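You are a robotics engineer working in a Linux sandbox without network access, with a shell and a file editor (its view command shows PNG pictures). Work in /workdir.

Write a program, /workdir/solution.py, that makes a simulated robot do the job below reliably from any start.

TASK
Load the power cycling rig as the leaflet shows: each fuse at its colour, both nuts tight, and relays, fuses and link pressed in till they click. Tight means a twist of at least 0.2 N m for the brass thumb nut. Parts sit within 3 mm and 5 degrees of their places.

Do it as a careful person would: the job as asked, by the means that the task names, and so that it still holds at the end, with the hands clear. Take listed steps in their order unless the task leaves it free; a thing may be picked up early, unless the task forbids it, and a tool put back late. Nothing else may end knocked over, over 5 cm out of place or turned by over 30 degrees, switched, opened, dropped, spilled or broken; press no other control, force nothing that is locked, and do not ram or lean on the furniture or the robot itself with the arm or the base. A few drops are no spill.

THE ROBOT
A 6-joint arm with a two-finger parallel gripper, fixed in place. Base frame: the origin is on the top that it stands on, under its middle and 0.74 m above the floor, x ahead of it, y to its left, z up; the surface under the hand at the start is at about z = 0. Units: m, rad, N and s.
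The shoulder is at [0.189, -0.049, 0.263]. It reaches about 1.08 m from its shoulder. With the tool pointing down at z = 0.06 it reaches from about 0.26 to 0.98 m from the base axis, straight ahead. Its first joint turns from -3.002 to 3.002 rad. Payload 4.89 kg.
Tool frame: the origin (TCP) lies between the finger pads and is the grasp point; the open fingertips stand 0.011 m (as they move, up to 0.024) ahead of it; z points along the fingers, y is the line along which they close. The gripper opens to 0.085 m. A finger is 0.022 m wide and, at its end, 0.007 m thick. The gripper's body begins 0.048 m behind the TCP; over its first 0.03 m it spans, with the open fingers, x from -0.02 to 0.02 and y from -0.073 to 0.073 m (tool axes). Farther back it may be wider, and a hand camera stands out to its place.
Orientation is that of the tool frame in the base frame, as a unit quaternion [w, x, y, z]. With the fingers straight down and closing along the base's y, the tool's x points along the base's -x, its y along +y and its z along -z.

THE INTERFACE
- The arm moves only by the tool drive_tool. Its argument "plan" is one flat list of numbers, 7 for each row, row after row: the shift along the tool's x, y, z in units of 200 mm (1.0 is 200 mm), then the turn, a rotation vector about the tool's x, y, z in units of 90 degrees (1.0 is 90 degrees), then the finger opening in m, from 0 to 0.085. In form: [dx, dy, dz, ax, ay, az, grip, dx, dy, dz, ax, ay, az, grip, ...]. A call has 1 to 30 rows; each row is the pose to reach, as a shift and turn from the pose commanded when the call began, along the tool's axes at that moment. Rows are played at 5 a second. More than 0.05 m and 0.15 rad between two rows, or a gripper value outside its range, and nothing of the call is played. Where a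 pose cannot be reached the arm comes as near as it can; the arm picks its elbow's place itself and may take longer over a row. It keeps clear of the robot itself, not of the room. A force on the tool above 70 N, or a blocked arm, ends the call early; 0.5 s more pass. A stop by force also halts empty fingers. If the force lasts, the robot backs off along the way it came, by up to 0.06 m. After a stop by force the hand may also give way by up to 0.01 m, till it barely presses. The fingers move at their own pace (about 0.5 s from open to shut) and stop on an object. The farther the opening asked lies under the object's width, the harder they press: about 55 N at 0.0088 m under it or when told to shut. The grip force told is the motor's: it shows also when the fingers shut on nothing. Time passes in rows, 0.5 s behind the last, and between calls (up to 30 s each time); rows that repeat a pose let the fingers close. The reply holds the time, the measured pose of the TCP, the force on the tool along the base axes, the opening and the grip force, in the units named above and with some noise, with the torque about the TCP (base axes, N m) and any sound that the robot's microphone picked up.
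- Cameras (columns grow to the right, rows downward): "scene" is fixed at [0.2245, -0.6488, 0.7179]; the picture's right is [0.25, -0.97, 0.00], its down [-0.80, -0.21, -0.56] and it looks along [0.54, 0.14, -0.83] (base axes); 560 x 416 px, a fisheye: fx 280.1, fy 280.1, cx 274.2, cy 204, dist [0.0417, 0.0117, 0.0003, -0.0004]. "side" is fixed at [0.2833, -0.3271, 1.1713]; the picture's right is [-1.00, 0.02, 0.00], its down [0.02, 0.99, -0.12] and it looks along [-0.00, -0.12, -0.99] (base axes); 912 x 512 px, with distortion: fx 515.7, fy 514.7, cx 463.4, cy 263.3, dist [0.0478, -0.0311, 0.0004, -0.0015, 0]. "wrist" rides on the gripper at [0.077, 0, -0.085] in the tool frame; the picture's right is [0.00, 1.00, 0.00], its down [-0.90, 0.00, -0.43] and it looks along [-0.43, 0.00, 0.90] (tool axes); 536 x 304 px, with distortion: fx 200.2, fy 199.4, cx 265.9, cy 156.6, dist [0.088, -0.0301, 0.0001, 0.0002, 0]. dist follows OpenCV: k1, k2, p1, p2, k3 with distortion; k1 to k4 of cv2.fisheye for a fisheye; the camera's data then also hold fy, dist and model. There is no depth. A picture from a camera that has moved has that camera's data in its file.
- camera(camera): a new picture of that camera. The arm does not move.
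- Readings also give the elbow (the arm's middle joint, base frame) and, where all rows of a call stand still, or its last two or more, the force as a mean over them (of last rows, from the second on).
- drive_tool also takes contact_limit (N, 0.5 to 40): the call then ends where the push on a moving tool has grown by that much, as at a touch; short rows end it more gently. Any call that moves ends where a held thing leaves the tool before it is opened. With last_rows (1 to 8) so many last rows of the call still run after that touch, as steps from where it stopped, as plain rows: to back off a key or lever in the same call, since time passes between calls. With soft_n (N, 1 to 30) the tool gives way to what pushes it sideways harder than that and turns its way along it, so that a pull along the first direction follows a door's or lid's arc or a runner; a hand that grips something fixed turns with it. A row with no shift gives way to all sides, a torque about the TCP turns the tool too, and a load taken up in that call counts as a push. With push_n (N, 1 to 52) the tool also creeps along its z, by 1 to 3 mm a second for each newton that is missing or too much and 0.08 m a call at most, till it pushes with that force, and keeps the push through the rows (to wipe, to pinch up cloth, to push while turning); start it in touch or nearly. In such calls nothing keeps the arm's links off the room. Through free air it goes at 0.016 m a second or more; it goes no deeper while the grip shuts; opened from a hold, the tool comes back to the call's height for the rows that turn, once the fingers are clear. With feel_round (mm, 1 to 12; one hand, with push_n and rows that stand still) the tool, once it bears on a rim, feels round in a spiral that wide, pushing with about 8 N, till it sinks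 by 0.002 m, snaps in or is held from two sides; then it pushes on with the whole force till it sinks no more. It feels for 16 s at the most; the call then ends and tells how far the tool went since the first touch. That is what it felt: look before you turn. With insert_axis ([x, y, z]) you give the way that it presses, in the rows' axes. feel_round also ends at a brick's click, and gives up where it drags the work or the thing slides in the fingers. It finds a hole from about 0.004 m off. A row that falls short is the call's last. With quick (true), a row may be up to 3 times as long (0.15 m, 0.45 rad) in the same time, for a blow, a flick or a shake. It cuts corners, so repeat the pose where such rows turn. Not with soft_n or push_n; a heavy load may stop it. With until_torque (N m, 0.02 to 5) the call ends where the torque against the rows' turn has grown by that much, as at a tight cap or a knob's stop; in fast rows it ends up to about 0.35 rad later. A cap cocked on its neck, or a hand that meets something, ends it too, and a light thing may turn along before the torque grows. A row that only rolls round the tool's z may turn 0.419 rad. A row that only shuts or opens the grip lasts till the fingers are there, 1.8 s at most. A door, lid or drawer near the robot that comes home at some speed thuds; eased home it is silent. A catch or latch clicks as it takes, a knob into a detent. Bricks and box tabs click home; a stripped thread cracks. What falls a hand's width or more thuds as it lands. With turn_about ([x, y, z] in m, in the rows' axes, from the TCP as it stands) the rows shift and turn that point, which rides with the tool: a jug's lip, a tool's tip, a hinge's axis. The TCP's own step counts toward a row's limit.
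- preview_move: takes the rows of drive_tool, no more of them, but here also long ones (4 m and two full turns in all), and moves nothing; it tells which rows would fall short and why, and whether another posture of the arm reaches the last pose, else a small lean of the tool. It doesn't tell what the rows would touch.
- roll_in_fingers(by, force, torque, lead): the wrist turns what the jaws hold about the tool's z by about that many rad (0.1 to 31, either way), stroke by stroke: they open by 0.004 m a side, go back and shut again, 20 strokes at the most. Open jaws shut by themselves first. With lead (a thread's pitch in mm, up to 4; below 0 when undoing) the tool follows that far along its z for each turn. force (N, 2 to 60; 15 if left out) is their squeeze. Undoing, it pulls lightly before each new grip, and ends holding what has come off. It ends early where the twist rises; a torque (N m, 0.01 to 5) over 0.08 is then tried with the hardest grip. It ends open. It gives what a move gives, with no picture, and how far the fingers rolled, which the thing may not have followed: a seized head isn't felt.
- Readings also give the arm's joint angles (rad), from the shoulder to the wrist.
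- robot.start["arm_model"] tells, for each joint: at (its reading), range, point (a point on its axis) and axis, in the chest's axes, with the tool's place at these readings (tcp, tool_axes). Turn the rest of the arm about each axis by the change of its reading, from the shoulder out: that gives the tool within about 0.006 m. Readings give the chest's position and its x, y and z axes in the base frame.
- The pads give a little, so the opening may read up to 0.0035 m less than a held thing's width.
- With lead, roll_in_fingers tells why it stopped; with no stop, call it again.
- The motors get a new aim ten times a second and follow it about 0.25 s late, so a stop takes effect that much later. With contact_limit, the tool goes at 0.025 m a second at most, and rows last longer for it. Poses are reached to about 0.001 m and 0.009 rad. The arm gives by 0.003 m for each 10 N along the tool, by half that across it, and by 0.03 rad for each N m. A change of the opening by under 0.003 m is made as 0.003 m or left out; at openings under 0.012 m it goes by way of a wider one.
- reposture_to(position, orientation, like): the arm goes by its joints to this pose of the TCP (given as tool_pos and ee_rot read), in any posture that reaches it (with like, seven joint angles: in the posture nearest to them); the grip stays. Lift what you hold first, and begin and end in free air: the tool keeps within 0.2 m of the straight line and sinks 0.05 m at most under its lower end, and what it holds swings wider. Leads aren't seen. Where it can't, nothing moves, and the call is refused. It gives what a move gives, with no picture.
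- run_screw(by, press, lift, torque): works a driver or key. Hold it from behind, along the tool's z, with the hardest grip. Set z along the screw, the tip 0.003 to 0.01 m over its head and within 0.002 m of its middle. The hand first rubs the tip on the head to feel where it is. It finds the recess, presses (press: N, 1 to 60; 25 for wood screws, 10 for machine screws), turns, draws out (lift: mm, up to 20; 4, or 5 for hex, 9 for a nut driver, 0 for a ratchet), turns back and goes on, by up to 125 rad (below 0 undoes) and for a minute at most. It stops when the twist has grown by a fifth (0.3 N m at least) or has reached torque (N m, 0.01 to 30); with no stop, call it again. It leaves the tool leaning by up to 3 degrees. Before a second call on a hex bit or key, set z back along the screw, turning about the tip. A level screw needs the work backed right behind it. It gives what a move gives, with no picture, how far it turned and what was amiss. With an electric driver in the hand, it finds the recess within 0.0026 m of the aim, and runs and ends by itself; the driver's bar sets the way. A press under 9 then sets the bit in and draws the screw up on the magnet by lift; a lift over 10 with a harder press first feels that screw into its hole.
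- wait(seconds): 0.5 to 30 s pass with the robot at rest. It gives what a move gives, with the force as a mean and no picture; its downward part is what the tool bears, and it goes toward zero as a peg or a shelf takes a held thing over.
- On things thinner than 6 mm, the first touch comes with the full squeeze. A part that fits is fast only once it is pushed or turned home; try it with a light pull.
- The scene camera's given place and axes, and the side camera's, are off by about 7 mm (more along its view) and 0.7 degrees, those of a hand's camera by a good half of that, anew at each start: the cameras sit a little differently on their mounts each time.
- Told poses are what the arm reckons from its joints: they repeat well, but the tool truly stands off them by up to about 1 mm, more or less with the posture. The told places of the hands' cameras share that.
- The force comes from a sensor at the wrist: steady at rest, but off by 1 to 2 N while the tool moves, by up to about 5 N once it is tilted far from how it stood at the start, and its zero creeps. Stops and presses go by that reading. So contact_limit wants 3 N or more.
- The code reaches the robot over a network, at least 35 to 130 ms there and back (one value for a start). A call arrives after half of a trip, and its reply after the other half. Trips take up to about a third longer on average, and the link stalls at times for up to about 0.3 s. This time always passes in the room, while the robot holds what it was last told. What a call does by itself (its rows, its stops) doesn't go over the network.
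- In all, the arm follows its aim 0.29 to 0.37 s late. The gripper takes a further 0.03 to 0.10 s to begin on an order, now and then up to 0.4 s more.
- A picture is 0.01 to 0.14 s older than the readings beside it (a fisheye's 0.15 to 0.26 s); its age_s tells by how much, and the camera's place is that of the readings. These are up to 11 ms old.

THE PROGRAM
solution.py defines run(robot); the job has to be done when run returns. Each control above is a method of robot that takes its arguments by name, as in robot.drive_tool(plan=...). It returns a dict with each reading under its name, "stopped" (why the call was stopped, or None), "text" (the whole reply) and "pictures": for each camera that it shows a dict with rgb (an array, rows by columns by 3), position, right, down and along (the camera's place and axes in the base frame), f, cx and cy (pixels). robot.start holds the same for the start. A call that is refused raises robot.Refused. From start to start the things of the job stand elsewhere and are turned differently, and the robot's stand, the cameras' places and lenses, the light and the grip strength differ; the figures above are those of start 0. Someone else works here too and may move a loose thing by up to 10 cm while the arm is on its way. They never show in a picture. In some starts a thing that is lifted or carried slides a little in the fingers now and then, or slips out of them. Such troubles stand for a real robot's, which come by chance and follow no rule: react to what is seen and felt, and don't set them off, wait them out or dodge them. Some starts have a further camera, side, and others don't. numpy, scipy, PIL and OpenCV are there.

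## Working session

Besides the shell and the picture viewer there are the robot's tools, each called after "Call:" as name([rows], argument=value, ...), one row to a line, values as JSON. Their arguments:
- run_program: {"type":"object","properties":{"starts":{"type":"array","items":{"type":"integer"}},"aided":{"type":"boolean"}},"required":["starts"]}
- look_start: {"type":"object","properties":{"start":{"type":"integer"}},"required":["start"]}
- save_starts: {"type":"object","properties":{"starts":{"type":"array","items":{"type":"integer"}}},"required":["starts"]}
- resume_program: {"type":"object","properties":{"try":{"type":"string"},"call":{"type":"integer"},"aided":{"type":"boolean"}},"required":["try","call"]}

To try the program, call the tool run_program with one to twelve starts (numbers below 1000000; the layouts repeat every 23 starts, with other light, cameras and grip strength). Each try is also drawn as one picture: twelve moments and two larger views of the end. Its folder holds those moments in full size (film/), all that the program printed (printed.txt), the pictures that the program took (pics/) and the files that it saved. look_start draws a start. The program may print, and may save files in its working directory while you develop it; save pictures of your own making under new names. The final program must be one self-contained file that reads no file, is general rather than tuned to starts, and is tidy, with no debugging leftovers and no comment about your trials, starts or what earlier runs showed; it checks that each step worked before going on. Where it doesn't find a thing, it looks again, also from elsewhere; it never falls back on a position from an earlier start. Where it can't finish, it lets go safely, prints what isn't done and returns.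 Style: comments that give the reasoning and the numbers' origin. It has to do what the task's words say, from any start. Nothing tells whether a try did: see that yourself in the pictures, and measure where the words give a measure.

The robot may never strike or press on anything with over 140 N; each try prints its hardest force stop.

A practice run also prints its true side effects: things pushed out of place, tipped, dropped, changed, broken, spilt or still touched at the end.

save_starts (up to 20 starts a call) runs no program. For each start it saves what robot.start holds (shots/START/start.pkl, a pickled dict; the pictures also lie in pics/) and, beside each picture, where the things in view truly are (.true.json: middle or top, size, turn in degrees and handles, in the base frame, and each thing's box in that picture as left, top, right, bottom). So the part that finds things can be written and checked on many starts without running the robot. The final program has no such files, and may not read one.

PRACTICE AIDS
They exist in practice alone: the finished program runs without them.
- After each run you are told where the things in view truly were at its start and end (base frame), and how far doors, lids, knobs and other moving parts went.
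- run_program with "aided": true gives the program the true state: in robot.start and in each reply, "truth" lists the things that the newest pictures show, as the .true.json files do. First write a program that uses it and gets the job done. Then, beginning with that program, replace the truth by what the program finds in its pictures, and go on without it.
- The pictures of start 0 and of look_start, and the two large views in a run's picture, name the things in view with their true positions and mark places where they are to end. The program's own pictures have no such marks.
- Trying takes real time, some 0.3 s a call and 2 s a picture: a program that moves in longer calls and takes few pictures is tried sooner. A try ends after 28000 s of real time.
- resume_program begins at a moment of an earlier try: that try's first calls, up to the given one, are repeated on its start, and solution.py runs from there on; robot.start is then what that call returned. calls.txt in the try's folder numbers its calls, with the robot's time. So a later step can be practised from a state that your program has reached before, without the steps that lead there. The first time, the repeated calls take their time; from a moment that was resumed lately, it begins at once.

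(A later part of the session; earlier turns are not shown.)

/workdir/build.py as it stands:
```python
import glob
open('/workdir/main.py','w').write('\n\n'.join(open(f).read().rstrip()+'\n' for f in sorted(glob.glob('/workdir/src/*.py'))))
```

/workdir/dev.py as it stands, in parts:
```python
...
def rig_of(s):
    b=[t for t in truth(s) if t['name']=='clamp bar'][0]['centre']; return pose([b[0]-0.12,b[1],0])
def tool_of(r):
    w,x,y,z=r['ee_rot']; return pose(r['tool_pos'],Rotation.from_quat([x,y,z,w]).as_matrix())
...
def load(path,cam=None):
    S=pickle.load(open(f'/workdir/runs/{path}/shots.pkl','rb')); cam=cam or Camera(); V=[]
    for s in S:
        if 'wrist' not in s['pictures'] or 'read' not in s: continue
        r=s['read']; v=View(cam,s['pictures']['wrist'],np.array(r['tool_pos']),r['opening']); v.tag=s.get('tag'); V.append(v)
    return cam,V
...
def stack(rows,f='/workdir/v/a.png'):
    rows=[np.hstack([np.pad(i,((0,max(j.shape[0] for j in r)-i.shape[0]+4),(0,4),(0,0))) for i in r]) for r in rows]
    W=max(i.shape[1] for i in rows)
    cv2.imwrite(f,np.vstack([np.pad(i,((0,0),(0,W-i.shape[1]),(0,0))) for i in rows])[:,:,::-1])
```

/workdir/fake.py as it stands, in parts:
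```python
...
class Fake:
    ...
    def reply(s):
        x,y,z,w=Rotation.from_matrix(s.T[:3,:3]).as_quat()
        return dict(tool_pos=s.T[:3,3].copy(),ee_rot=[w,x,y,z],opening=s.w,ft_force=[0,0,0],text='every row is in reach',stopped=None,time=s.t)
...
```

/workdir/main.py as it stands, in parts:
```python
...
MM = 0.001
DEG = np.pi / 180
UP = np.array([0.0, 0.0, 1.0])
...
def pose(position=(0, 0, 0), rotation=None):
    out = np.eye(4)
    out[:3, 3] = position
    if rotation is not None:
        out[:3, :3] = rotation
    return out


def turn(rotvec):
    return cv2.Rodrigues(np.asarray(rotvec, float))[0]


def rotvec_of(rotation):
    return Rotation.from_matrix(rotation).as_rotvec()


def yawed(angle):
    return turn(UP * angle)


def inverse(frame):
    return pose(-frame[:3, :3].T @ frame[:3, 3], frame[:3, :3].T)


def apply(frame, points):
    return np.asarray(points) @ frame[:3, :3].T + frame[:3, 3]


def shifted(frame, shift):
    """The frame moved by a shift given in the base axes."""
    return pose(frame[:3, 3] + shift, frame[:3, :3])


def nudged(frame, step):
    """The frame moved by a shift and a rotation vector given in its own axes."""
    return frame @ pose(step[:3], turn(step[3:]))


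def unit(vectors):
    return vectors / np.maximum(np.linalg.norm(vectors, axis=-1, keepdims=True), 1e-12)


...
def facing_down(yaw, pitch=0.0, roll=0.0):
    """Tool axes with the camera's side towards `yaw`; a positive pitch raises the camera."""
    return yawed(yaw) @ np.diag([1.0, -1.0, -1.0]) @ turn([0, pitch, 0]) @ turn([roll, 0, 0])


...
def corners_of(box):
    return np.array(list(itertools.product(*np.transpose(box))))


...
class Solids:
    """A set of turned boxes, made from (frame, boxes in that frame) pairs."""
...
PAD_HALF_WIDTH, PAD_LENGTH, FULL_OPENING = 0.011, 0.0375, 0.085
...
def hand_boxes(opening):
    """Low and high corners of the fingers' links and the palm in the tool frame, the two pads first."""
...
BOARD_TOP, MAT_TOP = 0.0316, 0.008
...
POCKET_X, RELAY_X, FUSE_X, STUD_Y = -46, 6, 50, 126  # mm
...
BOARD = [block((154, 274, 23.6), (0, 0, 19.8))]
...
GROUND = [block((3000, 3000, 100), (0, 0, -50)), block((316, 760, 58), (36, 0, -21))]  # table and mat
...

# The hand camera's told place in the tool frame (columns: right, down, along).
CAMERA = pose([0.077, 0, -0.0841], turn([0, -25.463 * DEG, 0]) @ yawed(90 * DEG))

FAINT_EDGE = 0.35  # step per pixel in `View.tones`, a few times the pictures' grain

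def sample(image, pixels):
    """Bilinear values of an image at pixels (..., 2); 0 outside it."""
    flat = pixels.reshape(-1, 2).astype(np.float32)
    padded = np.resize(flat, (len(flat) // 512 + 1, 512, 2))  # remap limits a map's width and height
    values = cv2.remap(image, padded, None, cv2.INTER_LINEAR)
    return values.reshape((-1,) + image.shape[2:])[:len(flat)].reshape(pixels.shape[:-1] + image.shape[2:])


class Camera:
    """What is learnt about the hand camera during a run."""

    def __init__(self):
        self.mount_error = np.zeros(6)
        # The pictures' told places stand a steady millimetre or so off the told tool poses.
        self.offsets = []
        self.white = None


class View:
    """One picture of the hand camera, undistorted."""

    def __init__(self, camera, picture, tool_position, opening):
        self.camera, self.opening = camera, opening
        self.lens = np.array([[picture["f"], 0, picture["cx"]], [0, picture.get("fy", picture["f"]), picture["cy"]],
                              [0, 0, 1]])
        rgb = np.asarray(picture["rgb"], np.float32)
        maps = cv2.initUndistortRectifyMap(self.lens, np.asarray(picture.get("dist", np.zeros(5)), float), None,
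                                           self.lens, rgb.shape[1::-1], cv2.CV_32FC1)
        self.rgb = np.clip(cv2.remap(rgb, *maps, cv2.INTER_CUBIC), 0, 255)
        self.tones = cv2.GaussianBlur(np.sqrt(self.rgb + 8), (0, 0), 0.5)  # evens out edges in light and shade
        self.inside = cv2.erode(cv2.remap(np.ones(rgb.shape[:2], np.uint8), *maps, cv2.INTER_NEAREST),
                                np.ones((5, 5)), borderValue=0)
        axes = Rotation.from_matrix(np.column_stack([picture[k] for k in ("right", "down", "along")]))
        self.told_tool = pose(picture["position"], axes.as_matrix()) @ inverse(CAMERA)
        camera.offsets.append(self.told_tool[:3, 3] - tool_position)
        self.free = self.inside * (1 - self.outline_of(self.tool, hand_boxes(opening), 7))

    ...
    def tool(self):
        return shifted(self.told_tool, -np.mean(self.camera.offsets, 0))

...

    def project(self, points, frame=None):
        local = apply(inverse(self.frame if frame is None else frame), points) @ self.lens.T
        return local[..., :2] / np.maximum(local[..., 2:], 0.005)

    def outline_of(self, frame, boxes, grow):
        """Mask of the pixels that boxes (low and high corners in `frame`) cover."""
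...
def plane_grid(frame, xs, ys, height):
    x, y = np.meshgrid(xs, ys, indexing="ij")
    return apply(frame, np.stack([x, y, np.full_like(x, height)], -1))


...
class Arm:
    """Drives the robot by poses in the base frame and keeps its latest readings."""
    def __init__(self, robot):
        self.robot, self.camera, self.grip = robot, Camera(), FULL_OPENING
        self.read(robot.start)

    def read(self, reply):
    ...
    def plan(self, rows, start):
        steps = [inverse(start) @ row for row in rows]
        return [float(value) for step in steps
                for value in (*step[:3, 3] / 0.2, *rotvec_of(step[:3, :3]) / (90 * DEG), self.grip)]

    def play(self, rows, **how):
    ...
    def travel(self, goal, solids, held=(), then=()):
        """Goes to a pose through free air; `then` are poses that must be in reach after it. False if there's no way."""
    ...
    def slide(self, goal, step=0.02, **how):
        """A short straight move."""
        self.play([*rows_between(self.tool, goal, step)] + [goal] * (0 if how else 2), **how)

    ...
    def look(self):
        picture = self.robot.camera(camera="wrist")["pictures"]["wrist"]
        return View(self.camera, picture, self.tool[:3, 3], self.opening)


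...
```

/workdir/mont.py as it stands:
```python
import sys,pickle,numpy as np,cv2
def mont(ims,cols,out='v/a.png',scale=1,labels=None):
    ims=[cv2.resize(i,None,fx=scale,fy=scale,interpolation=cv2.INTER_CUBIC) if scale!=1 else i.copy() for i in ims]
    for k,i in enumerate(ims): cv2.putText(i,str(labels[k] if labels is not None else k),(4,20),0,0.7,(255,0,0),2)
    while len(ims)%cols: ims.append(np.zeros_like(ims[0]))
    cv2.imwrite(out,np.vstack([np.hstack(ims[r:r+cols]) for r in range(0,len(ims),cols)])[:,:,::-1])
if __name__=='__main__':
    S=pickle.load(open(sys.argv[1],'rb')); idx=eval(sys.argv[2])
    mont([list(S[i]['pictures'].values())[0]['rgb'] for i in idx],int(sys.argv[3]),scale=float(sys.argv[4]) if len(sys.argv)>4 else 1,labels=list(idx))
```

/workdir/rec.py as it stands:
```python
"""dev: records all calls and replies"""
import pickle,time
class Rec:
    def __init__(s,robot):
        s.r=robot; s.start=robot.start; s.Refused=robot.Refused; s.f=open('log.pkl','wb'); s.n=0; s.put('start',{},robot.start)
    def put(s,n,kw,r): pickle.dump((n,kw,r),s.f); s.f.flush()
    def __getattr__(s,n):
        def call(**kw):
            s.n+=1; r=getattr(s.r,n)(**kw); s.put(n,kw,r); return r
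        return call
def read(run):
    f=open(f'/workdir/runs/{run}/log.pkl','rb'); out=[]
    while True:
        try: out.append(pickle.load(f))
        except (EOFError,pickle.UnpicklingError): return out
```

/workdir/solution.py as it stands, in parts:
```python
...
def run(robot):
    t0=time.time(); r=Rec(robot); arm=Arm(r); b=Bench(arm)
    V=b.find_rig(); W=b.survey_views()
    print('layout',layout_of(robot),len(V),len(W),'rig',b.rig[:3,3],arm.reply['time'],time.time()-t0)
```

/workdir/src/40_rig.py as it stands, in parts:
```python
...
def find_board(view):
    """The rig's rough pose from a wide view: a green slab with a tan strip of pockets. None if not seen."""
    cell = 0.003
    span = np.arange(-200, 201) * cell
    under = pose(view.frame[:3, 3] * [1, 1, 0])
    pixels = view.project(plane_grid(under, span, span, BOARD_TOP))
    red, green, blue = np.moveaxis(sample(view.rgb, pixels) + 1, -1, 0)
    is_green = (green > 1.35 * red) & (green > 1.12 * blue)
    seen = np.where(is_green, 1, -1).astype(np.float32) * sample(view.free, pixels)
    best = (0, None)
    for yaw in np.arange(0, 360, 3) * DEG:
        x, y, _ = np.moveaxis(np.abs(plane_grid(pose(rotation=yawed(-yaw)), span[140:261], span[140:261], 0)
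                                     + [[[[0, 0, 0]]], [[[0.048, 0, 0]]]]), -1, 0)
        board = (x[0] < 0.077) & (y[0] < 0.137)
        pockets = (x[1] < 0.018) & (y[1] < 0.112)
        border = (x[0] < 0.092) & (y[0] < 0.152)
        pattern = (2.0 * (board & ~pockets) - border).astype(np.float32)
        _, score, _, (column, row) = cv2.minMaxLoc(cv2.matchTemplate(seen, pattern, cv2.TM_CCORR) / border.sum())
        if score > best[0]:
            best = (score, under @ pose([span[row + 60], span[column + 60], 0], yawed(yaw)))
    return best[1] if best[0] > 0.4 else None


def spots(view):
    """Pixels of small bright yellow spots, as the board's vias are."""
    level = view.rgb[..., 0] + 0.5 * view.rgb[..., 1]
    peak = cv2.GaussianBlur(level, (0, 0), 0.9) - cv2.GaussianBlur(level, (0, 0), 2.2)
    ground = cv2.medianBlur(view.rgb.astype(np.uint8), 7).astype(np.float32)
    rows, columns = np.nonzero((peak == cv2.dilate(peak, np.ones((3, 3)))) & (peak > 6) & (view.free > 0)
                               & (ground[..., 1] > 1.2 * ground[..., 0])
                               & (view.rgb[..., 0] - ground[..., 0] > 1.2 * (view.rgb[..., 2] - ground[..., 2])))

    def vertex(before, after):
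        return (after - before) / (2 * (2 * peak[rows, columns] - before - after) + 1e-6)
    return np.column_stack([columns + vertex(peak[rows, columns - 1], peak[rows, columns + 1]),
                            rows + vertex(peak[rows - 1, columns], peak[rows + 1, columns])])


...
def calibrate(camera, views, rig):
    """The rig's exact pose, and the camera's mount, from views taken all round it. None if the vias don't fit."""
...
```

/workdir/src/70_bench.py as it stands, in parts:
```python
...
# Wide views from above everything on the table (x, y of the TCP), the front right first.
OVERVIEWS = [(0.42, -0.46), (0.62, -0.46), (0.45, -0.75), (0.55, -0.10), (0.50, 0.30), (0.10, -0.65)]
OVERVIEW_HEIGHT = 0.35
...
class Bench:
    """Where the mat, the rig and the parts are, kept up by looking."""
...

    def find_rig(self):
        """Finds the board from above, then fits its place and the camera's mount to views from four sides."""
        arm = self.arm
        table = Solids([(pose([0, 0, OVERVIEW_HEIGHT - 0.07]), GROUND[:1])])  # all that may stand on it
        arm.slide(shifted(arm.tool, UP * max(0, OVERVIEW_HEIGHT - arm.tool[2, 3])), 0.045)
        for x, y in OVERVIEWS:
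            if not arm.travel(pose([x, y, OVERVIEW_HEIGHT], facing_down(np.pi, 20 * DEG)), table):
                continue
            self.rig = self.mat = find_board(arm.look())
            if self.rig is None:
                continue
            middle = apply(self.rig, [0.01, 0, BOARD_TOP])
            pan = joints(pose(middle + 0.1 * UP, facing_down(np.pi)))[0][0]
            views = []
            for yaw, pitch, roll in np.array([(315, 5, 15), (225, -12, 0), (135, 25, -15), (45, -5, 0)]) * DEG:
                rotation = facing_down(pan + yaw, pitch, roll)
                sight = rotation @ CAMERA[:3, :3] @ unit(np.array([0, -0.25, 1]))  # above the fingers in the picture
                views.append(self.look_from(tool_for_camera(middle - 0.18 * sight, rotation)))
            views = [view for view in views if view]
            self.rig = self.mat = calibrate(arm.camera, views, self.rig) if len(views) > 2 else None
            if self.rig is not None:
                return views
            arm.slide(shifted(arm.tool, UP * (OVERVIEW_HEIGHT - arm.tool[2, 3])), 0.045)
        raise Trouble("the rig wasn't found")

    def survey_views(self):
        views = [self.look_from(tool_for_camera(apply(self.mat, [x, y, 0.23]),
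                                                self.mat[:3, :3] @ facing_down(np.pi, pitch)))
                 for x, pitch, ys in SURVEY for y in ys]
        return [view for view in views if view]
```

View /workdir/v/a.png

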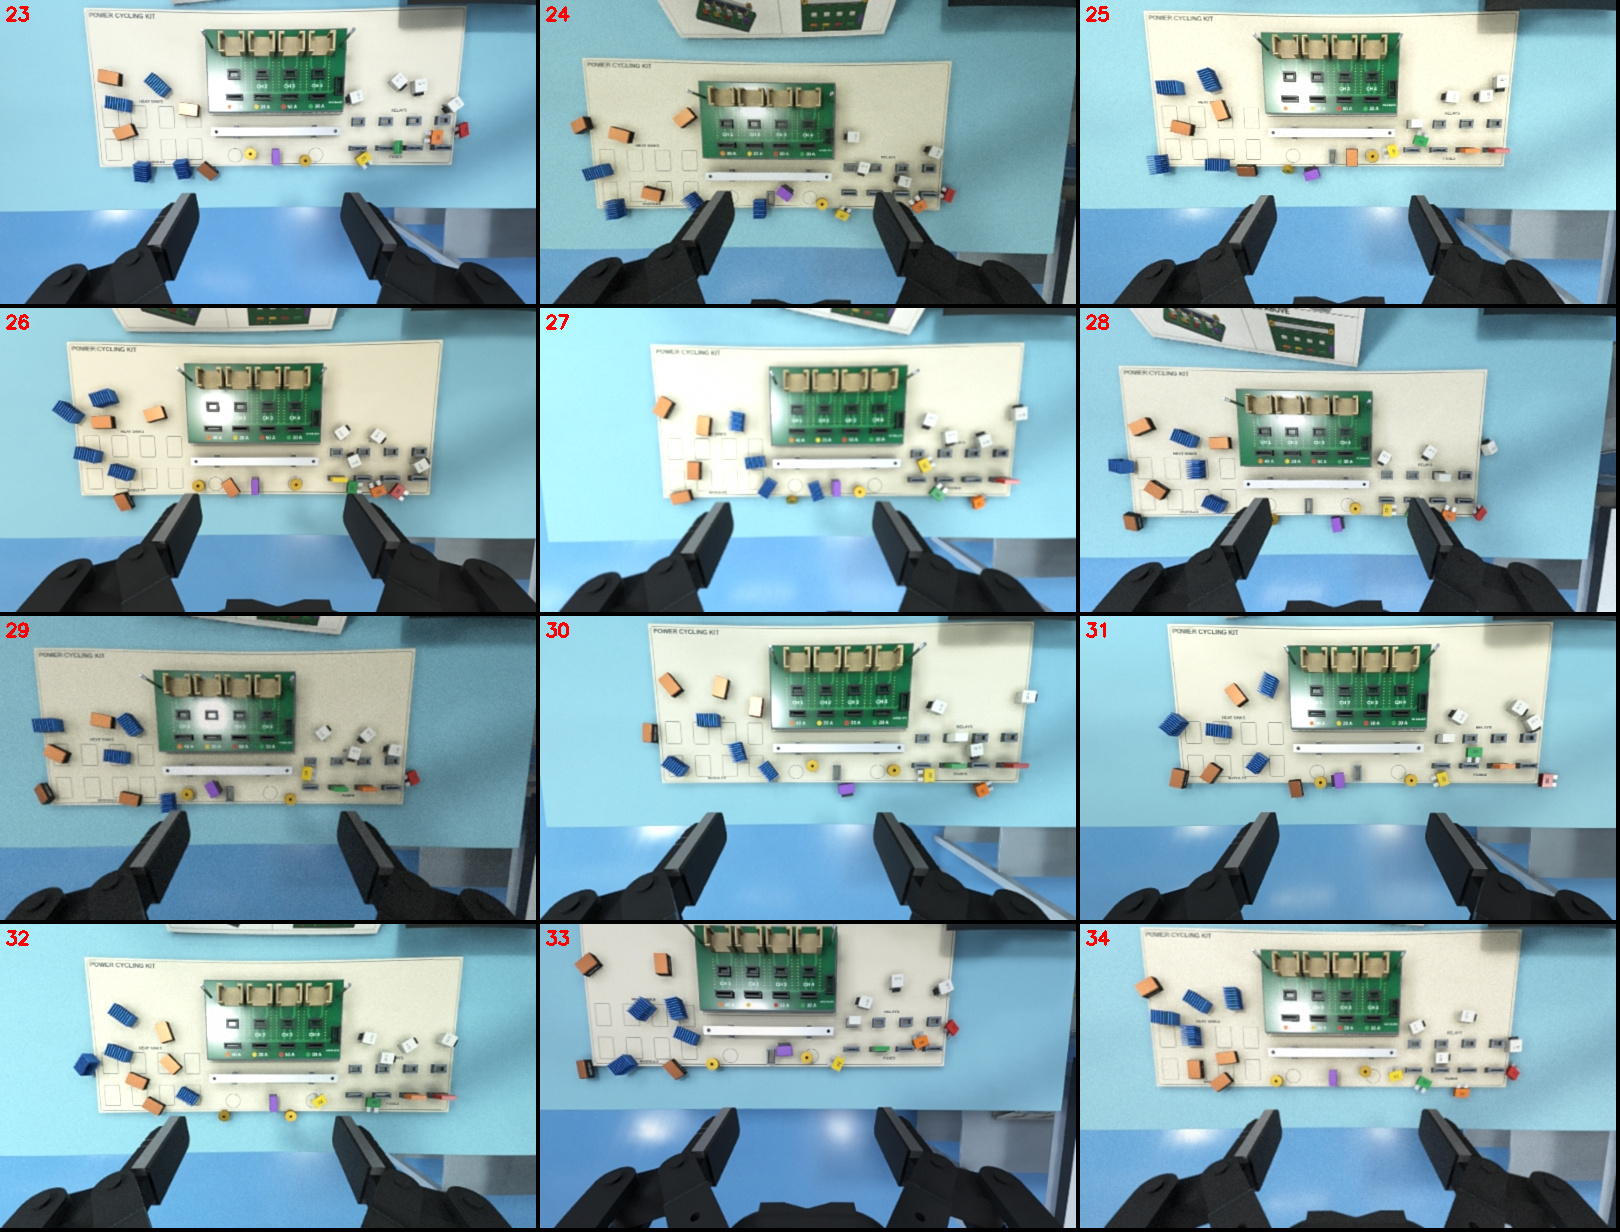

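```bash
cd /workdir; cat > t10.py <<'E'
from dev import *
import rec
def show(s,r,p):
    T=tool_of(r); A=np.column_stack([p[k] for k in ("right","down","along")]); C=inverse(T)@pose(p['position'],A)
    print(s,np.round(C[:3,3]*1000,1),np.round(rotvec_of(C[:3,:3]@yawed(-90*DEG))/DEG,2),p['rgb'].shape,round(p['f'],1),round(p['cx'],1),round(p['cy'],1),np.round(p.get('dist'),3),p.get('model'),list(r['pictures'].keys()), r['chest position'], r['arm_model'].keys() if s==0 else '')
for s in range(23):
    r=pickle.load(open(f'shots/{s}/start.pkl','rb')); show(s,r,r['pictures']['wrist'])
for s in range(23,35):
    r=rec.read(f'013_start{s}')[0][2]; show(s,r,r['pictures']['wrist'])
E
python3 t10.py
```

```text
0 [ 77.8  -0.1 -84. ] [ -0.04 -25.42   0.03] (304, 536, 3) 200.2 265.9 156.6 [ 0.088 -0.03   0.     0.     0.   ] radial ['scene', 'wrist', 'side'] [0.0, 0.0, 0.263] dict_keys(['at', 'range', 'point', 'axis', 'slides', 'tcp', 'tool_axes'])
1 [ 77.    0.5 -84.2] [  0.06 -25.51   0.04] (304, 536, 3) 200.2 265.9 156.6 [ 0.088 -0.03   0.     0.     0.   ] radial ['scene', 'wrist', 'side'] [-0.0002, 0.0002, 0.2631] 
2 [ 77.3   0.7 -84. ] [  0.05 -25.44  -0.07] (304, 536, 3) 200.2 265.9 156.6 [ 0.088 -0.03   0.     0.     0.   ] radial ['scene', 'wrist', 'side'] [-0.0001, -0.0001, 0.2631] 
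3 [ 76.7  -0.7 -84.3] [ -0.04 -25.51   0.05] (304, 536, 3) 200.2 265.9 156.6 [ 0.088 -0.03   0.     0.     0.   ] radial ['scene', 'wrist', 'side'] [-0.0, 0.0001, 0.2629] 
4 [ 76.2  -0.7 -84.1] [  0.04 -25.42   0.01] (304, 536, 3) 200.2 265.9 156.6 [ 0.088 -0.03   0.     0.     0.   ] radial ['scene', 'wrist', 'side'] [-0.0002, 0.0002, 0.263] 
5 [ 78.1   0.2 -84. ] [  0.11 -25.55  -0.01] (304, 536, 3) 200.2 265.9 156.6 [ 0.088 -0.03   0.     0.     0.   ] radial ['scene', 'wrist', 'side'] [-0.0, -0.0001, 0.2629] 
6 [ 76.1   0.1 -84.2] [ -0.05 -25.49   0.02] (304, 536, 3) 200.2 265.9 156.6 [ 0.088 -0.03   0.     0.     0.   ] radial ['scene', 'wrist', 'side'] [-0.0, -0.0, 0.263] 
7 [ 77.   1. -84.] [  0.13 -25.56  -0.15] (304, 536, 3) 200.2 265.9 156.6 [ 0.088 -0.03   0.     0.     0.   ] radial ['scene', 'wrist', 'side'] [0.0001, 0.0001, 0.263] 
8 [ 77.5   0.8 -84.4] [ -0.02 -25.4   -0.08] (304, 536, 3) 200.2 265.9 156.6 [ 0.088 -0.03   0.     0.     0.   ] radial ['scene', 'wrist', 'side'] [0.0001, 0.0, 0.2631] 
9 [ 76.5  -0.3 -84.3] [  0.01 -25.49   0.  ] (304, 536, 3) 200.2 265.9 156.6 [ 0.088 -0.03   0.     0.     0.   ] radial ['scene', 'wrist', 'side'] [-0.0, -0.0, 0.2631] 
10 [ 77.3   0.9 -83.7] [ -0.   -25.42  -0.06] (304, 536, 3) 200.2 265.9 156.6 [ 0.088 -0.03   0.     0.     0.   ] radial ['scene', 'wrist', 'side'] [-0.0002, -0.0, 0.2629] 
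11 [ 77.2  -1.  -84.2] [ -0.08 -25.43  -0.01] (304, 536, 3) 200.2 265.9 156.6 [ 0.088 -0.03   0.     0.     0.   ] radial ['scene', 'wrist', 'side'] [-0.0001, -0.0, 0.263] 
12 [ 76.3  -0.4 -84. ] [ -0.04 -25.52  -0.04] (304, 536, 3) 200.2 265.9 156.6 [ 0.088 -0.03   0.     0.     0.   ] radial ['scene', 'wrist', 'side'] [0.0002, -0.0001, 0.2631] 
13 [ 77.7   0.4 -84.2] [  0.05 -25.44   0.07] (304, 536, 3) 200.2 265.9 156.6 [ 0.088 -0.03   0.     0.     0.   ] radial ['scene', 'wrist', 'side'] [0.0, 0.0, 0.2628] 
14 [ 75.8  -0.2 -83.9] [  0.03 -25.43   0.07] (304, 536, 3) 200.2 265.9 156.6 [ 0.088 -0.03   0.     0.     0.   ] radial ['scene', 'wrist', 'side'] [0.0001, -0.0, 0.263] 
15 [ 77.6  -0.1 -84.1] [  0.   -25.49   0.07] (304, 536, 3) 200.2 265.9 156.6 [ 0.088 -0.03   0.     0.     0.   ] radial ['scene', 'wrist', 'side'] [0.0, 0.0, 0.2632] 
16 [ 75.7  -0.3 -84. ] [ -0.08 -25.42  -0.15] (304, 536, 3) 200.2 265.9 156.6 [ 0.088 -0.03   0.     0.     0.   ] radial ['scene', 'wrist', 'side'] [0.0, -0.0, 0.2632] 
17 [ 77.    1.  -84.2] [  0.   -25.45  -0.01] (304, 536, 3) 200.2 265.9 156.6 [ 0.088 -0.03   0.     0.     0.   ] radial ['scene', 'wrist', 'side'] [0.0001, -0.0, 0.263] 
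18 [ 77.3  -0.6 -84.2] [ -0.06 -25.37   0.11] (304, 536, 3) 200.2 265.9 156.6 [ 0.088 -0.03   0.     0.     0.   ] radial ['scene', 'wrist', 'side'] [0.0, -0.0001, 0.2631] 
19 [ 76.2  -0.6 -84. ] [  0.02 -25.49  -0.01] (304, 536, 3) 200.2 265.9 156.6 [ 0.088 -0.03   0.     0.     0.   ] radial ['scene', 'wrist', 'side'] [-0.0, 0.0, 0.263] 
20 [ 76.6  -1.2 -84.3] [ -0.13 -25.56   0.06] (304, 536, 3) 200.2 265.9 156.6 [ 0.088 -0.03   0.     0.     0.   ] radial ['scene', 'wrist', 'side'] [-0.0001, 0.0001, 0.2629] 
21 [ 77.2  -0.9 -84.1] [  0.02 -25.5    0.11] (304, 536, 3) 200.2 265.9 156.6 [ 0.088 -0.03   0.     0.     0.   ] radial ['scene', 'wrist', 'side'] [0.0001, -0.0, 0.2631] 
22 [ 77.5   0.3 -84. ] [  0.09 -25.31   0.07] (304, 536, 3) 200.2 265.9 156.6 [ 0.088 -0.03   0.     0.     0.   ] radial ['scene', 'wrist', 'side'] [-0.0001, -0.0, 0.2629] 
23 [ 75.9  -0.1 -84. ] [  0.07 -25.45   0.09] (304, 536, 3) 200.2 265.9 156.6 [ 0.088 -0.03   0.     0.     0.   ] radial ['scene', 'wrist', 'side'] [-0.0002, 0.0002, 0.2631] 
24 [ 77.3   0.9 -84.1] [ -0.01 -25.4    0.03] (304, 536, 3) 200.2 265.9 156.6 [ 0.088 -0.03   0.     0.     0.   ] radial ['scene', 'wrist', 'side'] [-0.0005, 0.0001, 0.2629] 
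25 [ 76.5  -0.8 -82.3] [  0.03 -25.41   0.03] (304, 536, 3) 200.2 265.9 156.6 [ 0.088 -0.03   0.     0.     0.   ] radial ['scene', 'wrist', 'side'] [0.0001, 0.0001, 0.2631] 
26 [ 77.6   0.4 -83.9] [  0.02 -25.53  -0.18] (304, 536, 3) 200.2 265.9 156.6 [ 0.088 -0.03   0.     0.     0.   ] radial ['scene', 'wrist', 'side'] [-0.0001, 0.0, 0.2631] 
27 [ 76.5  -0.9 -84.4] [  0.04 -25.43  -0.03] (304, 536, 3) 200.2 265.9 156.6 [ 0.088 -0.03   0.     0.     0.   ] radial ['scene', 'wrist', 'side'] [0.0001, 0.0, 0.263] 
28 [ 76.4   0.5 -84.4] [ -0.11 -25.56  -0.08] (304, 536, 3) 200.2 265.9 156.6 [ 0.088 -0.03   0.     0.     0.   ] radial ['scene', 'wrist', 'side'] [0.0001, 0.0001, 0.2631] 
29 [ 77.6  -0.5 -84.1] [ -0.11 -25.58  -0.  ] (304, 536, 3) 200.2 265.9 156.6 [ 0.088 -0.03   0.     0.     0.   ] radial ['scene', 'wrist', 'side'] [-0.0001, -0.0, 0.263] 
30 [ 75.7   0.2 -84. ] [  0.01 -25.47  -0.09] (304, 536, 3) 200.2 265.9 156.6 [ 0.088 -0.03   0.     0.     0.   ] radial ['scene', 'wrist', 'side'] [0.0, -0.0002, 0.2629] 
31 [ 77.2   1.  -84.1] [ -0.11 -25.5    0.02] (304, 536, 3) 200.2 265.9 156.6 [ 0.088 -0.03   0.     0.     0.   ] radial ['scene', 'wrist', 'side'] [-0.0002, -0.0, 0.263] 
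32 [ 75.9   0.1 -84. ] [ -0.07 -25.51  -0.1 ] (304, 536, 3) 200.2 265.9 156.6 [ 0.088 -0.03   0.     0.     0.   ] radial ['scene', 'wrist', 'side'] [-0.0001, 0.0001, 0.2628] 
33 [ 80.8   0.  -82.1] [ -0.01 -25.48   0.04] (304, 536, 3) 200.2 265.9 156.6 [ 0.088 -0.03   0.     0.     0.   ] radial ['scene', 'wrist', 'side'] [0.0, 0.0001, 0.2631] 
34 [ 75.9   0.  -84.1] [ -0.07 -25.5   -0.04] (304, 536, 3) 200.2 265.9 156.6 [ 0.088 -0.03   0.     0.     0.   ] radial ['scene', 'wrist', 'side'] [0.0001, -0.0001, 0.263] 
```

```bash
cd /workdir; cat > t10.py <<'E'
from dev import *
import rec
for s in (25,33,23):
    L=rec.read(f'013_start{s}'); last=L[0][2]
    for n,kw,r in L:
        if n=='drive_tool': last=r
        if n in('camera','start'):
            p=r['pictures']['wrist']
            T=tool_of(last); A=np.column_stack([p[k] for k in ("right","down","along")]); Cw=pose(p['position'],A); C=inverse(T)@Cw
            print(s,np.round(C[:3,3]*1000,1),np.round(rotvec_of(C[:3,:3]@yawed(-90*DEG))/DEG,2),np.round((Cw[:3,3]-(T@CAMERA)[:3,3])*1000,1),[k for k in r if k not in('pictures',)][:4],p.get('age_s'))
E
python3 t10.py
```

```text
25 [ 76.5  -0.8 -82.3] [  0.03 -25.41   0.03] [ 0.5 -0.8 -1.8] ['stopped', 'text', 'time', 'tool_pos'] 0.039
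25 [ 76.2  -0.9 -82.6] [  0.06 -25.44  -0.01] [ 0.2 -0.9 -1.7] ['stopped', 'text', 'taken'] 0.041
25 [ 76.3  -1.2 -82.4] [ -0.05 -25.42   0.01] [ 0.1 -1.2 -1.8] ['stopped', 'text', 'taken'] 0.047
25 [ 76.3  -0.9 -82.4] [  0.01 -25.46  -0.01] [ 0.1 -0.9 -1.8] ['stopped', 'text', 'taken'] 0.03
25 [ 76.5  -0.6 -82.4] [  0.02 -25.41  -0.07] [-0.1 -0.6 -1.8] ['stopped', 'text', 'taken'] 0.025
25 [ 76.3  -0.8 -82.7] [ -0.01 -25.42  -0.06] [ 0.1 -0.8 -1.6] ['stopped', 'text', 'taken'] 0.039
33 [ 80.8   0.  -82.1] [ -0.01 -25.48   0.04] [-3.8  0.  -2. ] ['stopped', 'text', 'time', 'tool_pos'] 0.047
33 [ 80.4  -0.1 -82.2] [ -0.09 -25.55   0.06] [-3.9 -0.1 -0.6] ['stopped', 'text', 'taken'] 0.04
33 [ 80.5  -0.1 -82.5] [  0.02 -25.54   0.07] [-3.9 -0.  -0.3] ['stopped', 'text', 'taken'] 0.05
33 [ 80.3  -0.2 -82.5] [ -0.06 -25.48   0.1 ] [-3.7 -0.2 -0.4] ['stopped', 'text', 'taken'] 0.044
33 [ 80.1  -0.7 -82.1] [ -0.06 -25.45  -0.01] [-3.6 -0.7 -0.8] ['stopped', 'text', 'taken'] 0.018
33 [ 80.2  -0.2 -82.5] [ -0.06 -25.41   0.03] [-3.5 -0.2 -0.4] ['stopped', 'text', 'taken'] 0.042
33 [ 80.8  -0.6 -81.9] [ -0.12 -25.5    0.08] [-2.  -3.6 -1.7] ['stopped', 'text', 'taken'] 0.036
33 [ 80.9   0.3 -82. ] [  0.   -25.46   0.06] [-2.2  2.6 -2.8] ['stopped', 'text', 'taken'] 0.032
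33 [ 81.2   0.5 -82. ] [  0.01 -25.51   0.07] [3.9 2.5 0.1] ['stopped', 'text', 'taken'] 0.049
33 [ 81.7  -0.2 -82.1] [  0.03 -25.54   0.  ] [ 3.4 -3.  -2.3] ['stopped', 'text', 'taken'] 0.026
23 [ 75.9  -0.1 -84. ] [  0.07 -25.45   0.09] [ 1.1 -0.1 -0.1] ['stopped', 'text', 'time', 'tool_pos'] 0.028
23 [ 75.8  -0.2 -84.4] [ -0.   -25.52   0.07] [ 1.2 -0.2 -0.1] ['stopped', 'text', 'taken'] 0.03
23 [ 76.4  -0.6 -83.7] [  0.06 -25.47   0.14] [ 0.9  0.  -0.3] ['stopped', 'text', 'taken'] 0.023
23 [ 76.1   0.4 -83.8] [  0.12 -25.56   0.01] [ 1.  -0.2 -0.1] ['stopped', 'text', 'taken'] 0.016
23 [ 77.4   0.4 -83.7] [ -0.   -25.52   0.01] [ 0.6  0.  -0.1] ['stopped', 'text', 'taken'] 0.042
23 [ 77.6  -0.4 -83.9] [ -0.02 -25.55   0.15] [ 0.7 -0.  -0.3] ['stopped', 'text', 'taken'] 0.035
```

```bash
cd /workdir; cat > t10.py <<'E'
from dev import *
import rec
for s in range(23,35):
    L=rec.read(f'013_start{s}'); last=L[0][2]; A=[];b=[]
    for n,kw,r in L:
        if n=='drive_tool': last=r
        if n in('camera','start'):
            p=r['pictures']['wrist']
            R=Rotation.from_matrix(np.column_stack([p[k] for k in ("right","down","along")])).as_matrix(); T=pose(p['position'],R)@inverse(CAMERA)
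            A.append(np.hstack([np.eye(3),T[:3,:3]])); b.append(T[:3,3]-last['tool_pos'])
    A=np.vstack(A+[np.eye(6)*0.03]); b=np.concatenate(b+[np.zeros(6)]); x=np.linalg.lstsq(A,b,rcond=None)[0]
    print(s,np.round(x*1000,1),np.round(np.linalg.norm((A@x-b)[:-6].reshape(-1,3),axis=1)*1000,2))
E
python3 t10.py
```

```text
23 [ 0.9 -0.1 -0.1 -0.2 -0.2 -0.1] [0.07 0.21 0.21 0.13 0.24 0.14]
24 [-0.9  0.8 -0.5 -0.3  0.  -0.4] [0.19 0.18 0.21 0.17 0.23 0.13]
25 [ 0.5 -0.7 -0.7  0.1 -0.1  1.1] [0.02 0.18 0.26 0.09 0.36 0.18]
26 [-0.8  0.2 -1.2 -0.2  0.  -1.2] [0.41 0.5  0.2  0.22 0.13 0.31 0.27 0.24]
27 [ 0.3 -0.9 -0.6 -0.1  0.  -0.6] [0.22 0.19 0.16 0.11 0.11 0.09]
28 [ 0.5  0.7 -0.4 -0.1 -0.  -0.6] [0.33 0.17 0.02 0.13 0.23 0.1 ]
29 [-0.7 -0.3 -0.3 -0.2 -0.  -0.5] [0.08 0.26 0.23 0.31 0.26 0.19 0.17 0.18]
30 [ 1.   0.2 -0.9 -0.1 -0.  -0.7] [0.18 0.23 0.19 0.17 0.18 0.21]
31 [-0.3  1.2 -0.1 -0.2 -0.1 -0.3] [0.09 0.26 0.36 0.2  0.11 0.29]
32 [ 0.7  0.4 -0.1 -0.2  0.2 -0.2] [0.35 0.29 0.18 0.4  0.19 0.36]
33 [ 0.6 -0.2 -0.9  4.2  0.   1.1] [0.26 0.17 0.23 0.12 0.53 0.1  0.19 0.13 0.19 0.16]
34 [ 0.9  0.5 -0.2 -0.3 -0.3 -0.2] [0.01 0.21 0.14 0.11 0.2  0.09]
```

```bash
cd /workdir; python3 - <<'E'
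import re
p='src/30_view.py'; s=open(p).read()
a=s.index('# The hand camera\'s told place'); b=s.index('FAINT_EDGE')
s=s[:a]+'''# The hand camera's usual place in the tool frame (columns: right, down, along), for choosing where to look from.
CAMERA = pose([0.077, 0, -0.0841], turn([0, -25.5 * DEG, 0]) @ yawed(90 * DEG))
'''+s[b:]
a=s.index('class Camera'); b=s.index('class View')
s=s[:a]+'''def axes_of(picture):
    return Rotation.from_matrix(np.column_stack([picture[k] for k in ("right", "down", "along")])).as_matrix()


class Camera:
    """The hand camera's told place in the tool frame, and what is learnt about it during a run."""

    def __init__(self, picture, tool):
        self.told = inverse(tool) @ pose(picture["position"], axes_of(picture))
        self.mount_error = np.zeros(6)
        self.white = None

    @property
    def mount(self):
        return nudged(self.told, self.mount_error)


'''+s[b:]
a=s.index('        axes = Rotation.from_matrix(np.column_stack([picture[k]'); b=s.index('    def project')
s=s[:a]+'''        # The picture's axes are told with more digits than the tool's.
        self.tool = pose(tool_position, axes_of(picture) @ camera.told[:3, :3].T)
        self.free = self.inside * (1 - self.outline_of(self.tool, hand_boxes(opening), 7))

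    @property
    def frame(self):
        return self.tool @ self.camera.mount

'''+s[b:]
open(p,'w').write(s)
p='src/60_arm.py'; s=open(p).read()
s=s.replace('''        self.robot, self.camera, self.grip = robot, Camera(), FULL_OPENING
        self.read(robot.start)
''','''        self.robot, self.grip = robot, FULL_OPENING
        self.read(robot.start)
        self.camera = Camera(robot.start["pictures"]["wrist"], self.tool)
''')
s=s.replace('''        steps = [inverse(start) @ row for row in rows]
        return [float(value) for step in steps
                for value in (*step[:3, 3] / 0.2, *rotvec_of(step[:3, :3]) / (90 * DEG), self.grip)]
''','''        plan, last = [], np.zeros(3)
        for step in inverse(start) @ np.array(rows):
            # Past half a turn the rotation vector has to grow on, not jump to the other way round.
            rotvec = rotvec_of(step[:3, :3])
            last = min(rotvec, rotvec - 2 * np.pi * unit(rotvec), key=lambda way: np.linalg.norm(way - last))
            plan += [*step[:3, 3] / 0.2, *last / (90 * DEG), self.grip]
        return [float(value) for value in plan]
''')
open(p,'w').write(s)
E
python3 build.py
cat >> dev.py <<'E'
import rec
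def views_of(run,cam=None):
    """all wrist views of a logged run, with the index of the call"""
    L=rec.read(run); last=L[0][2]; cam=cam or Camera(last['pictures']['wrist'],tool_of(last)); V=[]
    for i,(n,kw,r) in enumerate(L):
        if n in('drive_tool','wait','roll_in_fingers','reposture_to'): last=r
        if n=='camera' and 'wrist' in r['pictures']:
            v=View(cam,r['pictures']['wrist'],np.array(last['tool_pos']),last['opening']); v.call=i; V.append(v)
    return cam,V
def load(path,cam=None):
    S=pickle.load(open(f'/workdir/runs/{path}/shots.pkl','rb')); V=[]
    for s in S:
        if 'wrist' not in s['pictures'] or 'read' not in s: continue
        r=s['read']
        if cam is None: cam=Camera(s['pictures']['wrist'],tool_of(r)); cam.told=pose([0.077,0,-0.0841],turn([0,-25.463*DEG,0])@yawed(90*DEG))
        v=View(cam,s['pictures']['wrist'],np.array(r['tool_pos']),r['opening']); v.tag=s.get('tag'); V.append(v)
    return cam,V
E
cat > t10.py <<'E'
from dev import *
import main
def fb(view,mode):
    cell = 0.003
    span = np.arange(-200, 201) * cell
    under = pose(view.frame[:3, 3] * [1, 1, 0])
    pixels = view.project(plane_grid(under, span, span, BOARD_TOP))
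    red, green, blue = np.moveaxis(sample(view.rgb, pixels) + 1, -1, 0)
    if mode==0: seen = np.where((green > 1.35 * red) & (green > 1.12 * blue),1,-1)
    else: seen=np.clip(np.minimum((green-red)/0.25,(green-blue)/0.12)/green,0,1)*2-1
    seen = seen.astype(np.float32) * sample(view.free, pixels)
    best = (0, None)
    for yaw in np.arange(0, 360, 6) * DEG:
        x, y, _ = np.moveaxis(np.abs(plane_grid(pose(rotation=yawed(-yaw)), span[140:261], span[140:261], 0)
                                     + [[[[0, 0, 0]]], [[[0.048, 0, 0]]]]), -1, 0)
        board = (x[0] < 0.077) & (y[0] < 0.137)
        pockets = (x[1] < 0.018) & (y[1] < 0.112)
        border = (x[0] < 0.092) & (y[0] < 0.152)
        pattern = (2.0 * (board & ~pockets) - border).astype(np.float32)
        _, score, _, (column, row) = cv2.minMaxLoc(cv2.matchTemplate(seen, pattern, cv2.TM_CCORR) / border.sum())
        if score > best[0]:
            best = (score, under @ pose([span[row + 60], span[column + 60], 0], yawed(yaw)),yaw)
    return best
for s in range(23,35):
    cam,V=views_of(f'013_start{s}'); t=rig_of(s%23)[:2,3]
    out=[]
    for v in V:
        if v.tool[2,3]<0.3: out.append('cal'); continue
        o=''
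        for m in (0,1):
            b=fb(v,m); o+=' %.2f(%.0f,%.0f)'%(b[0],np.linalg.norm(b[1][:2,3]-t)*1000,b[2]/DEG) if b[1] is not None else ' none'
        out.append(o)
    print(s,' |'.join(out))
E
python3 t10.py
```

```text
23  0.44(1,0) 0.57(1,0) |cal |cal |cal |cal
24  0.49(2,0) 0.70(2,0) |cal |cal |cal |cal
25  0.29(7,0) 0.54(7,0) | 0.19(57,180) 0.19(57,180) | 0.39(57,180) 0.43(57,180) | 0.16(676,42) 0.16(676,42) | 0.28(6,0) 0.39(9,0)
26  0.30(4,0) 0.53(4,0) | 0.34(45,180) 0.38(51,180) | 0.53(50,180) 0.60(50,180) |cal |cal |cal |cal
27  0.63(5,0) 0.73(8,0) |cal |cal |cal |cal
28  0.44(3,0) 0.65(3,0) |cal |cal |cal |cal
29  0.29(3,0) 0.49(3,0) | 0.31(45,180) 0.34(45,180) | 0.41(48,180) 0.44(48,180) |cal |cal |cal |cal
30  0.64(1,0) 0.67(1,0) |cal |cal |cal |cal
31  0.53(8,0) 0.61(8,0) |cal |cal |cal |cal
32  0.45(5,0) 0.57(2,0) |cal |cal |cal |cal
33  0.34(2,0) 0.48(3,0) | 0.17(369,180) 0.17(369,180) | 0.20(72,180) 0.20(72,180) | 0.16(755,42) 0.16(755,42) | 0.52(7,0) 0.55(7,0) |cal |cal |cal |cal
34  0.34(1,0) 0.55(1,0) | 0.16(619,324) 0.16(619,324) | 0.36(48,180) 0.39(48,180) | 0.16(1142,324) 0.16(1142,324) | 0.34(6,0) 0.41(7,0)
```

```bash
cd /workdir; python3 - <<'E'
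p='src/40_rig.py'; s=open(p).read()
a=s.index('    is_green ='); b=s.index('def spots')
s=s[:a]+'''    # Both count from a faint tint on, since the lamps' glare pales a third of the board.
    is_green = np.clip(np.minimum((green - red) / 0.25, (green - blue) / 0.12) / green, 0, 1)
    is_tan = np.clip(np.minimum((red - green) / 0.08, (red - blue) / 0.3) / red, 0, 1)
    seen = (np.dstack([2 * is_green - 1, is_tan]) * sample(view.free, pixels)[..., None]).astype(np.float32)
    best = (0, None)
    for yaw in np.arange(0, 360, 3) * DEG:
        x, y, _ = np.moveaxis(plane_grid(pose(rotation=yawed(-yaw)), span[140:261], span[140:261], 0), -1, 0)
        board = (np.abs(x) < 0.077) & (np.abs(y) < 0.137)
        pockets = (np.abs(x - POCKET_X * MM) < 0.018) & (np.abs(y) < 0.112)
        border = (np.abs(x) < 0.092) & (np.abs(y) < 0.152)
        pattern = np.dstack([2.0 * (board & ~pockets) - border, 2.0 * pockets - board]).astype(np.float32)
        _, score, _, (column, row) = cv2.minMaxLoc(cv2.matchTemplate(seen, pattern, cv2.TM_CCORR) / border.sum())
        if score > best[0]:
            best = (score, under @ pose([span[row + 60], span[column + 60], 0], yawed(yaw)))
    print('score',best[0],end=' ')
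    return best[1] if best[0] > 0.1 else None


'''+s[b:]
open(p,'w').write(s)
E
python3 build.py; cat > t10.py <<'E'
from dev import *
for s in range(23,35):
    cam,V=views_of(f'013_start{s}'); t=rig_of(s%23)[:2,3]
    print(s,end=': ')
    for v in V:
        if v.tool[2,3]<0.3: continue
        b=find_board(v)
        print('(%.0f,%.0f)'%(np.linalg.norm(b[:2,3]-t)*1000,np.arctan2(b[1,0],b[0,0])/DEG) if b is not None else 'none',end=' | ')
    print()
E
python3 t10.py | sed 's/score \(0\.[0-9][0-9]\)[0-9]*/\1/g'
```

```text
23: 0.64 (1,0) | 
24: 0.81 (2,0) | 
25: 0.63 (7,0) | 0.20 (60,180) | 0.44 (60,180) | 0.16 (467,180) | 0.44 (9,0) | 
26: 0.65 (4,0) | 0.40 (51,180) | 0.62 (50,180) | 
27: 0.81 (8,0) | 
28: 0.74 (3,0) | 
29: 0.59 (3,0) | 0.34 (48,180) | 0.43 (51,180) | 
30: 0.71 (1,0) | 
31: 0.70 (8,0) | 
32: 0.62 (2,0) | 
33: 0.55 (5,0) | 0.18 (373,180) | 0.20 (72,180) | 0.16 (1180,180) | 0.65 (7,0) | 
34: 0.66 (4,0) | 0.17 (49,180) | 0.41 (48,180) | 0.16 (409,180) | 0.48 (7,0) | 
```

```bash
cd /workdir; cat > t10.py <<'E'
from dev import *
ims=[]
for s in (26,29):
    cam,V=views_of(f'013_start{s}'); row=[]
    for v in V[:3]:
        row.append(v.rgb.astype(np.uint8))
    ims.append(row); row=[]
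    for v in V[:3]:
        span=np.arange(-100,101)*0.002
        px=v.project(plane_grid(rig_of(s%23),span,span,BOARD_TOP)); im=sample(v.rgb,px); red,green,blue=np.moveaxis(im+1,-1,0)
        is_green = np.clip(np.minimum((green - red) / 0.25, (green - blue) / 0.12) / green, 0, 1)
        is_tan = np.clip(np.minimum((red - green) / 0.08, (red - blue) / 0.3) / red, 0, 1)
        row+=[im.astype(np.uint8),(np.dstack([is_tan,is_green,0*red])*255).astype(np.uint8)]
    ims.append(row)
stack(ims)
E
python3 t10.py
```

```text
(no output)
```

View /workdir/v/a.png

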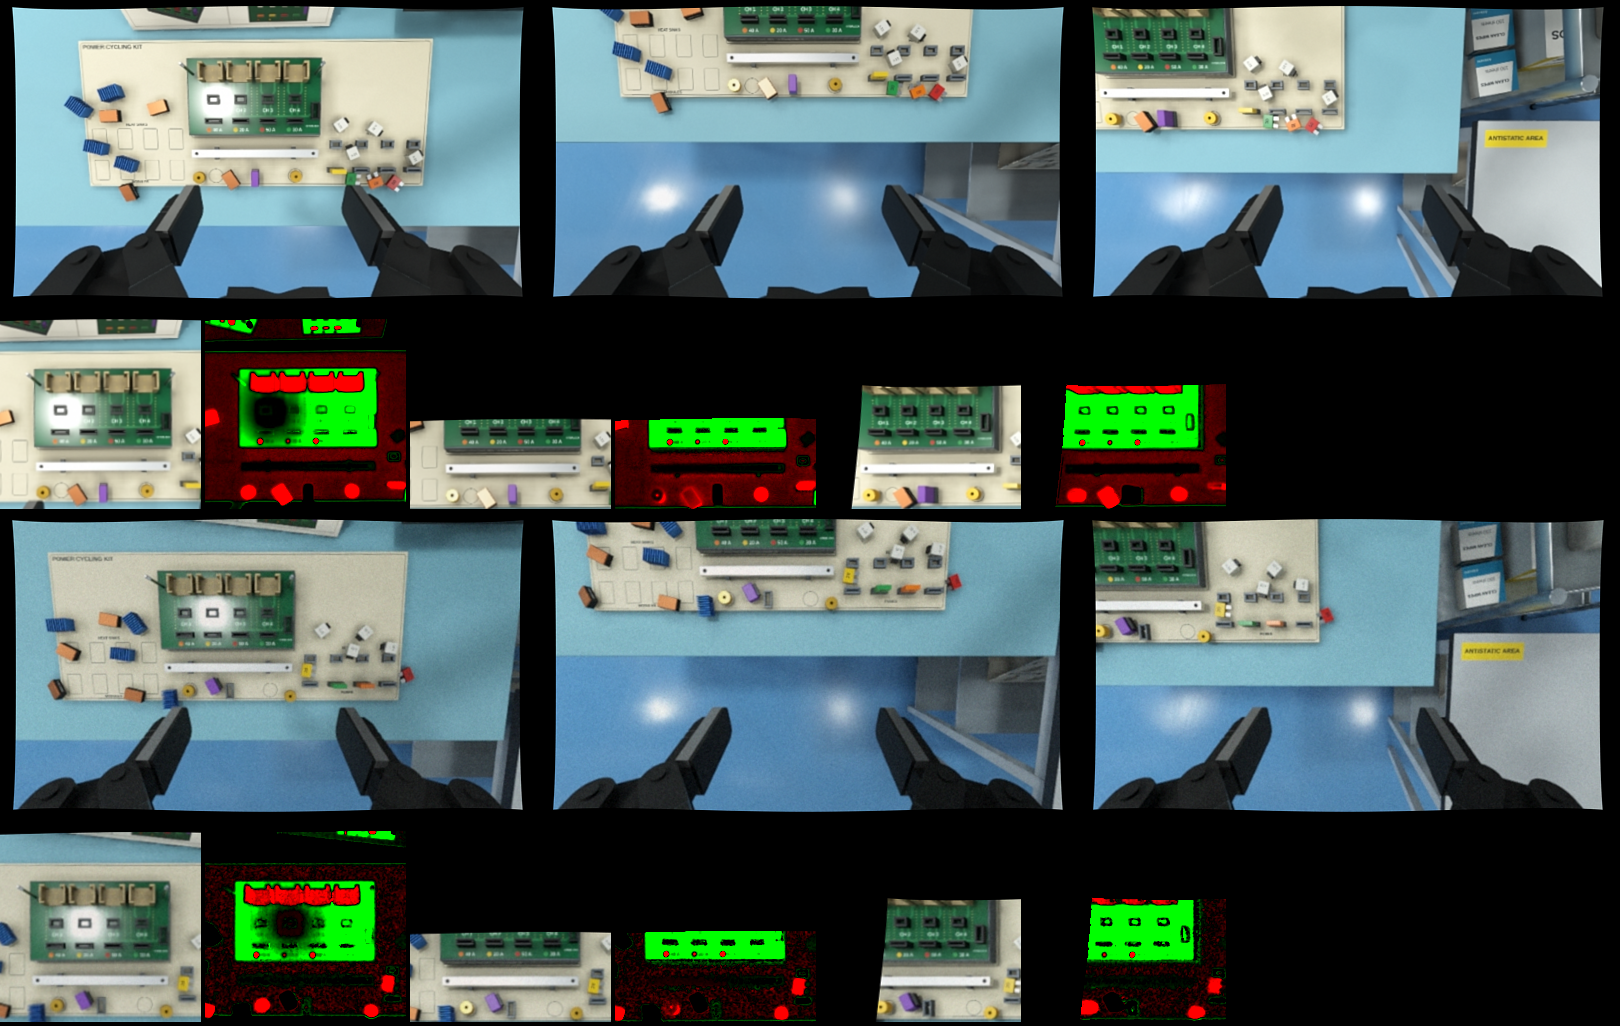

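```bash
cd /workdir; python3 - <<'E'
p='src/40_rig.py'; s=open(p).read()
s=s.replace("    print('score',best[0],end=' ')\n","").replace("best[0] > 0.1 else None","best[0] > 0.3 else None")
open(p,'w').write(s)
p='src/70_bench.py'; s=open(p).read()
a=s.index('    def find_rig'); b=s.index('            middle = apply(self.rig')
s=s[:a]+'''    def overview(self, x, y):
        """The board's rough pose from a wide view. One cut off by the picture's edge is looked at again from above."""
        arm = self.arm
        table = Solids([(pose([0, 0, OVERVIEW_HEIGHT - 0.07]), GROUND[:1])])  # all that may stand on it
        arm.slide(shifted(arm.tool, UP * max(0, OVERVIEW_HEIGHT - arm.tool[2, 3])), 0.045)
        for _ in range(3):
            if not arm.travel(pose([x, y, OVERVIEW_HEIGHT], facing_down(np.pi, 20 * DEG)), table):
                return None
            view = arm.look()
            board = find_board(view)
            if board is None or sample(view.free, view.project(apply(board, corners_of(BOARD[0])))).all():
                return board
            x, y = board[:2, 3] + [0.1, 0]
        return None

    def find_rig(self):
        """Finds the board from above, then fits its place and the camera's mount to views from four sides."""
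        for x, y in OVERVIEWS:
            self.rig = self.mat = self.overview(x, y)
            if self.rig is None:
                continue
'''+s[b:]
s=s.replace('''calibrate(arm.camera, views, self.rig) if len(views) > 2 else None
            if self.rig is not None:
                return views
            arm.slide(shifted(arm.tool, UP * (OVERVIEW_HEIGHT - arm.tool[2, 3])), 0.045)
''','''calibrate(self.arm.camera, views, self.rig) if len(views) > 2 else None
            if self.rig is not None:
                return views
''')
s=s.replace("OVERVIEWS = [(0.42, -0.46), (0.62, -0.46), (0.45, -0.75), (0.55, -0.10), (0.50, 0.30), (0.10, -0.65)]","OVERVIEWS = [(0.40, -0.46), (0.62, -0.46), (0.10, -0.65), (0.55, -0.10), (0.50, 0.30)]")
open(p,'w').write(s)
E
python3 build.py
cat > solution.py <<'E'
import sys
sys.path.insert(0,'/workdir')
from dev import *
from rec import Rec
def run(robot):
    t0=time.time(); r=Rec(robot); arm=Arm(r); b=Bench(arm)
    V=b.find_rig(); W=b.survey_views()
    print(len(V),len(W),'rig',b.rig[:3,3],arm.reply['time'],time.time()-t0)
E
```

```text
(no output)
```

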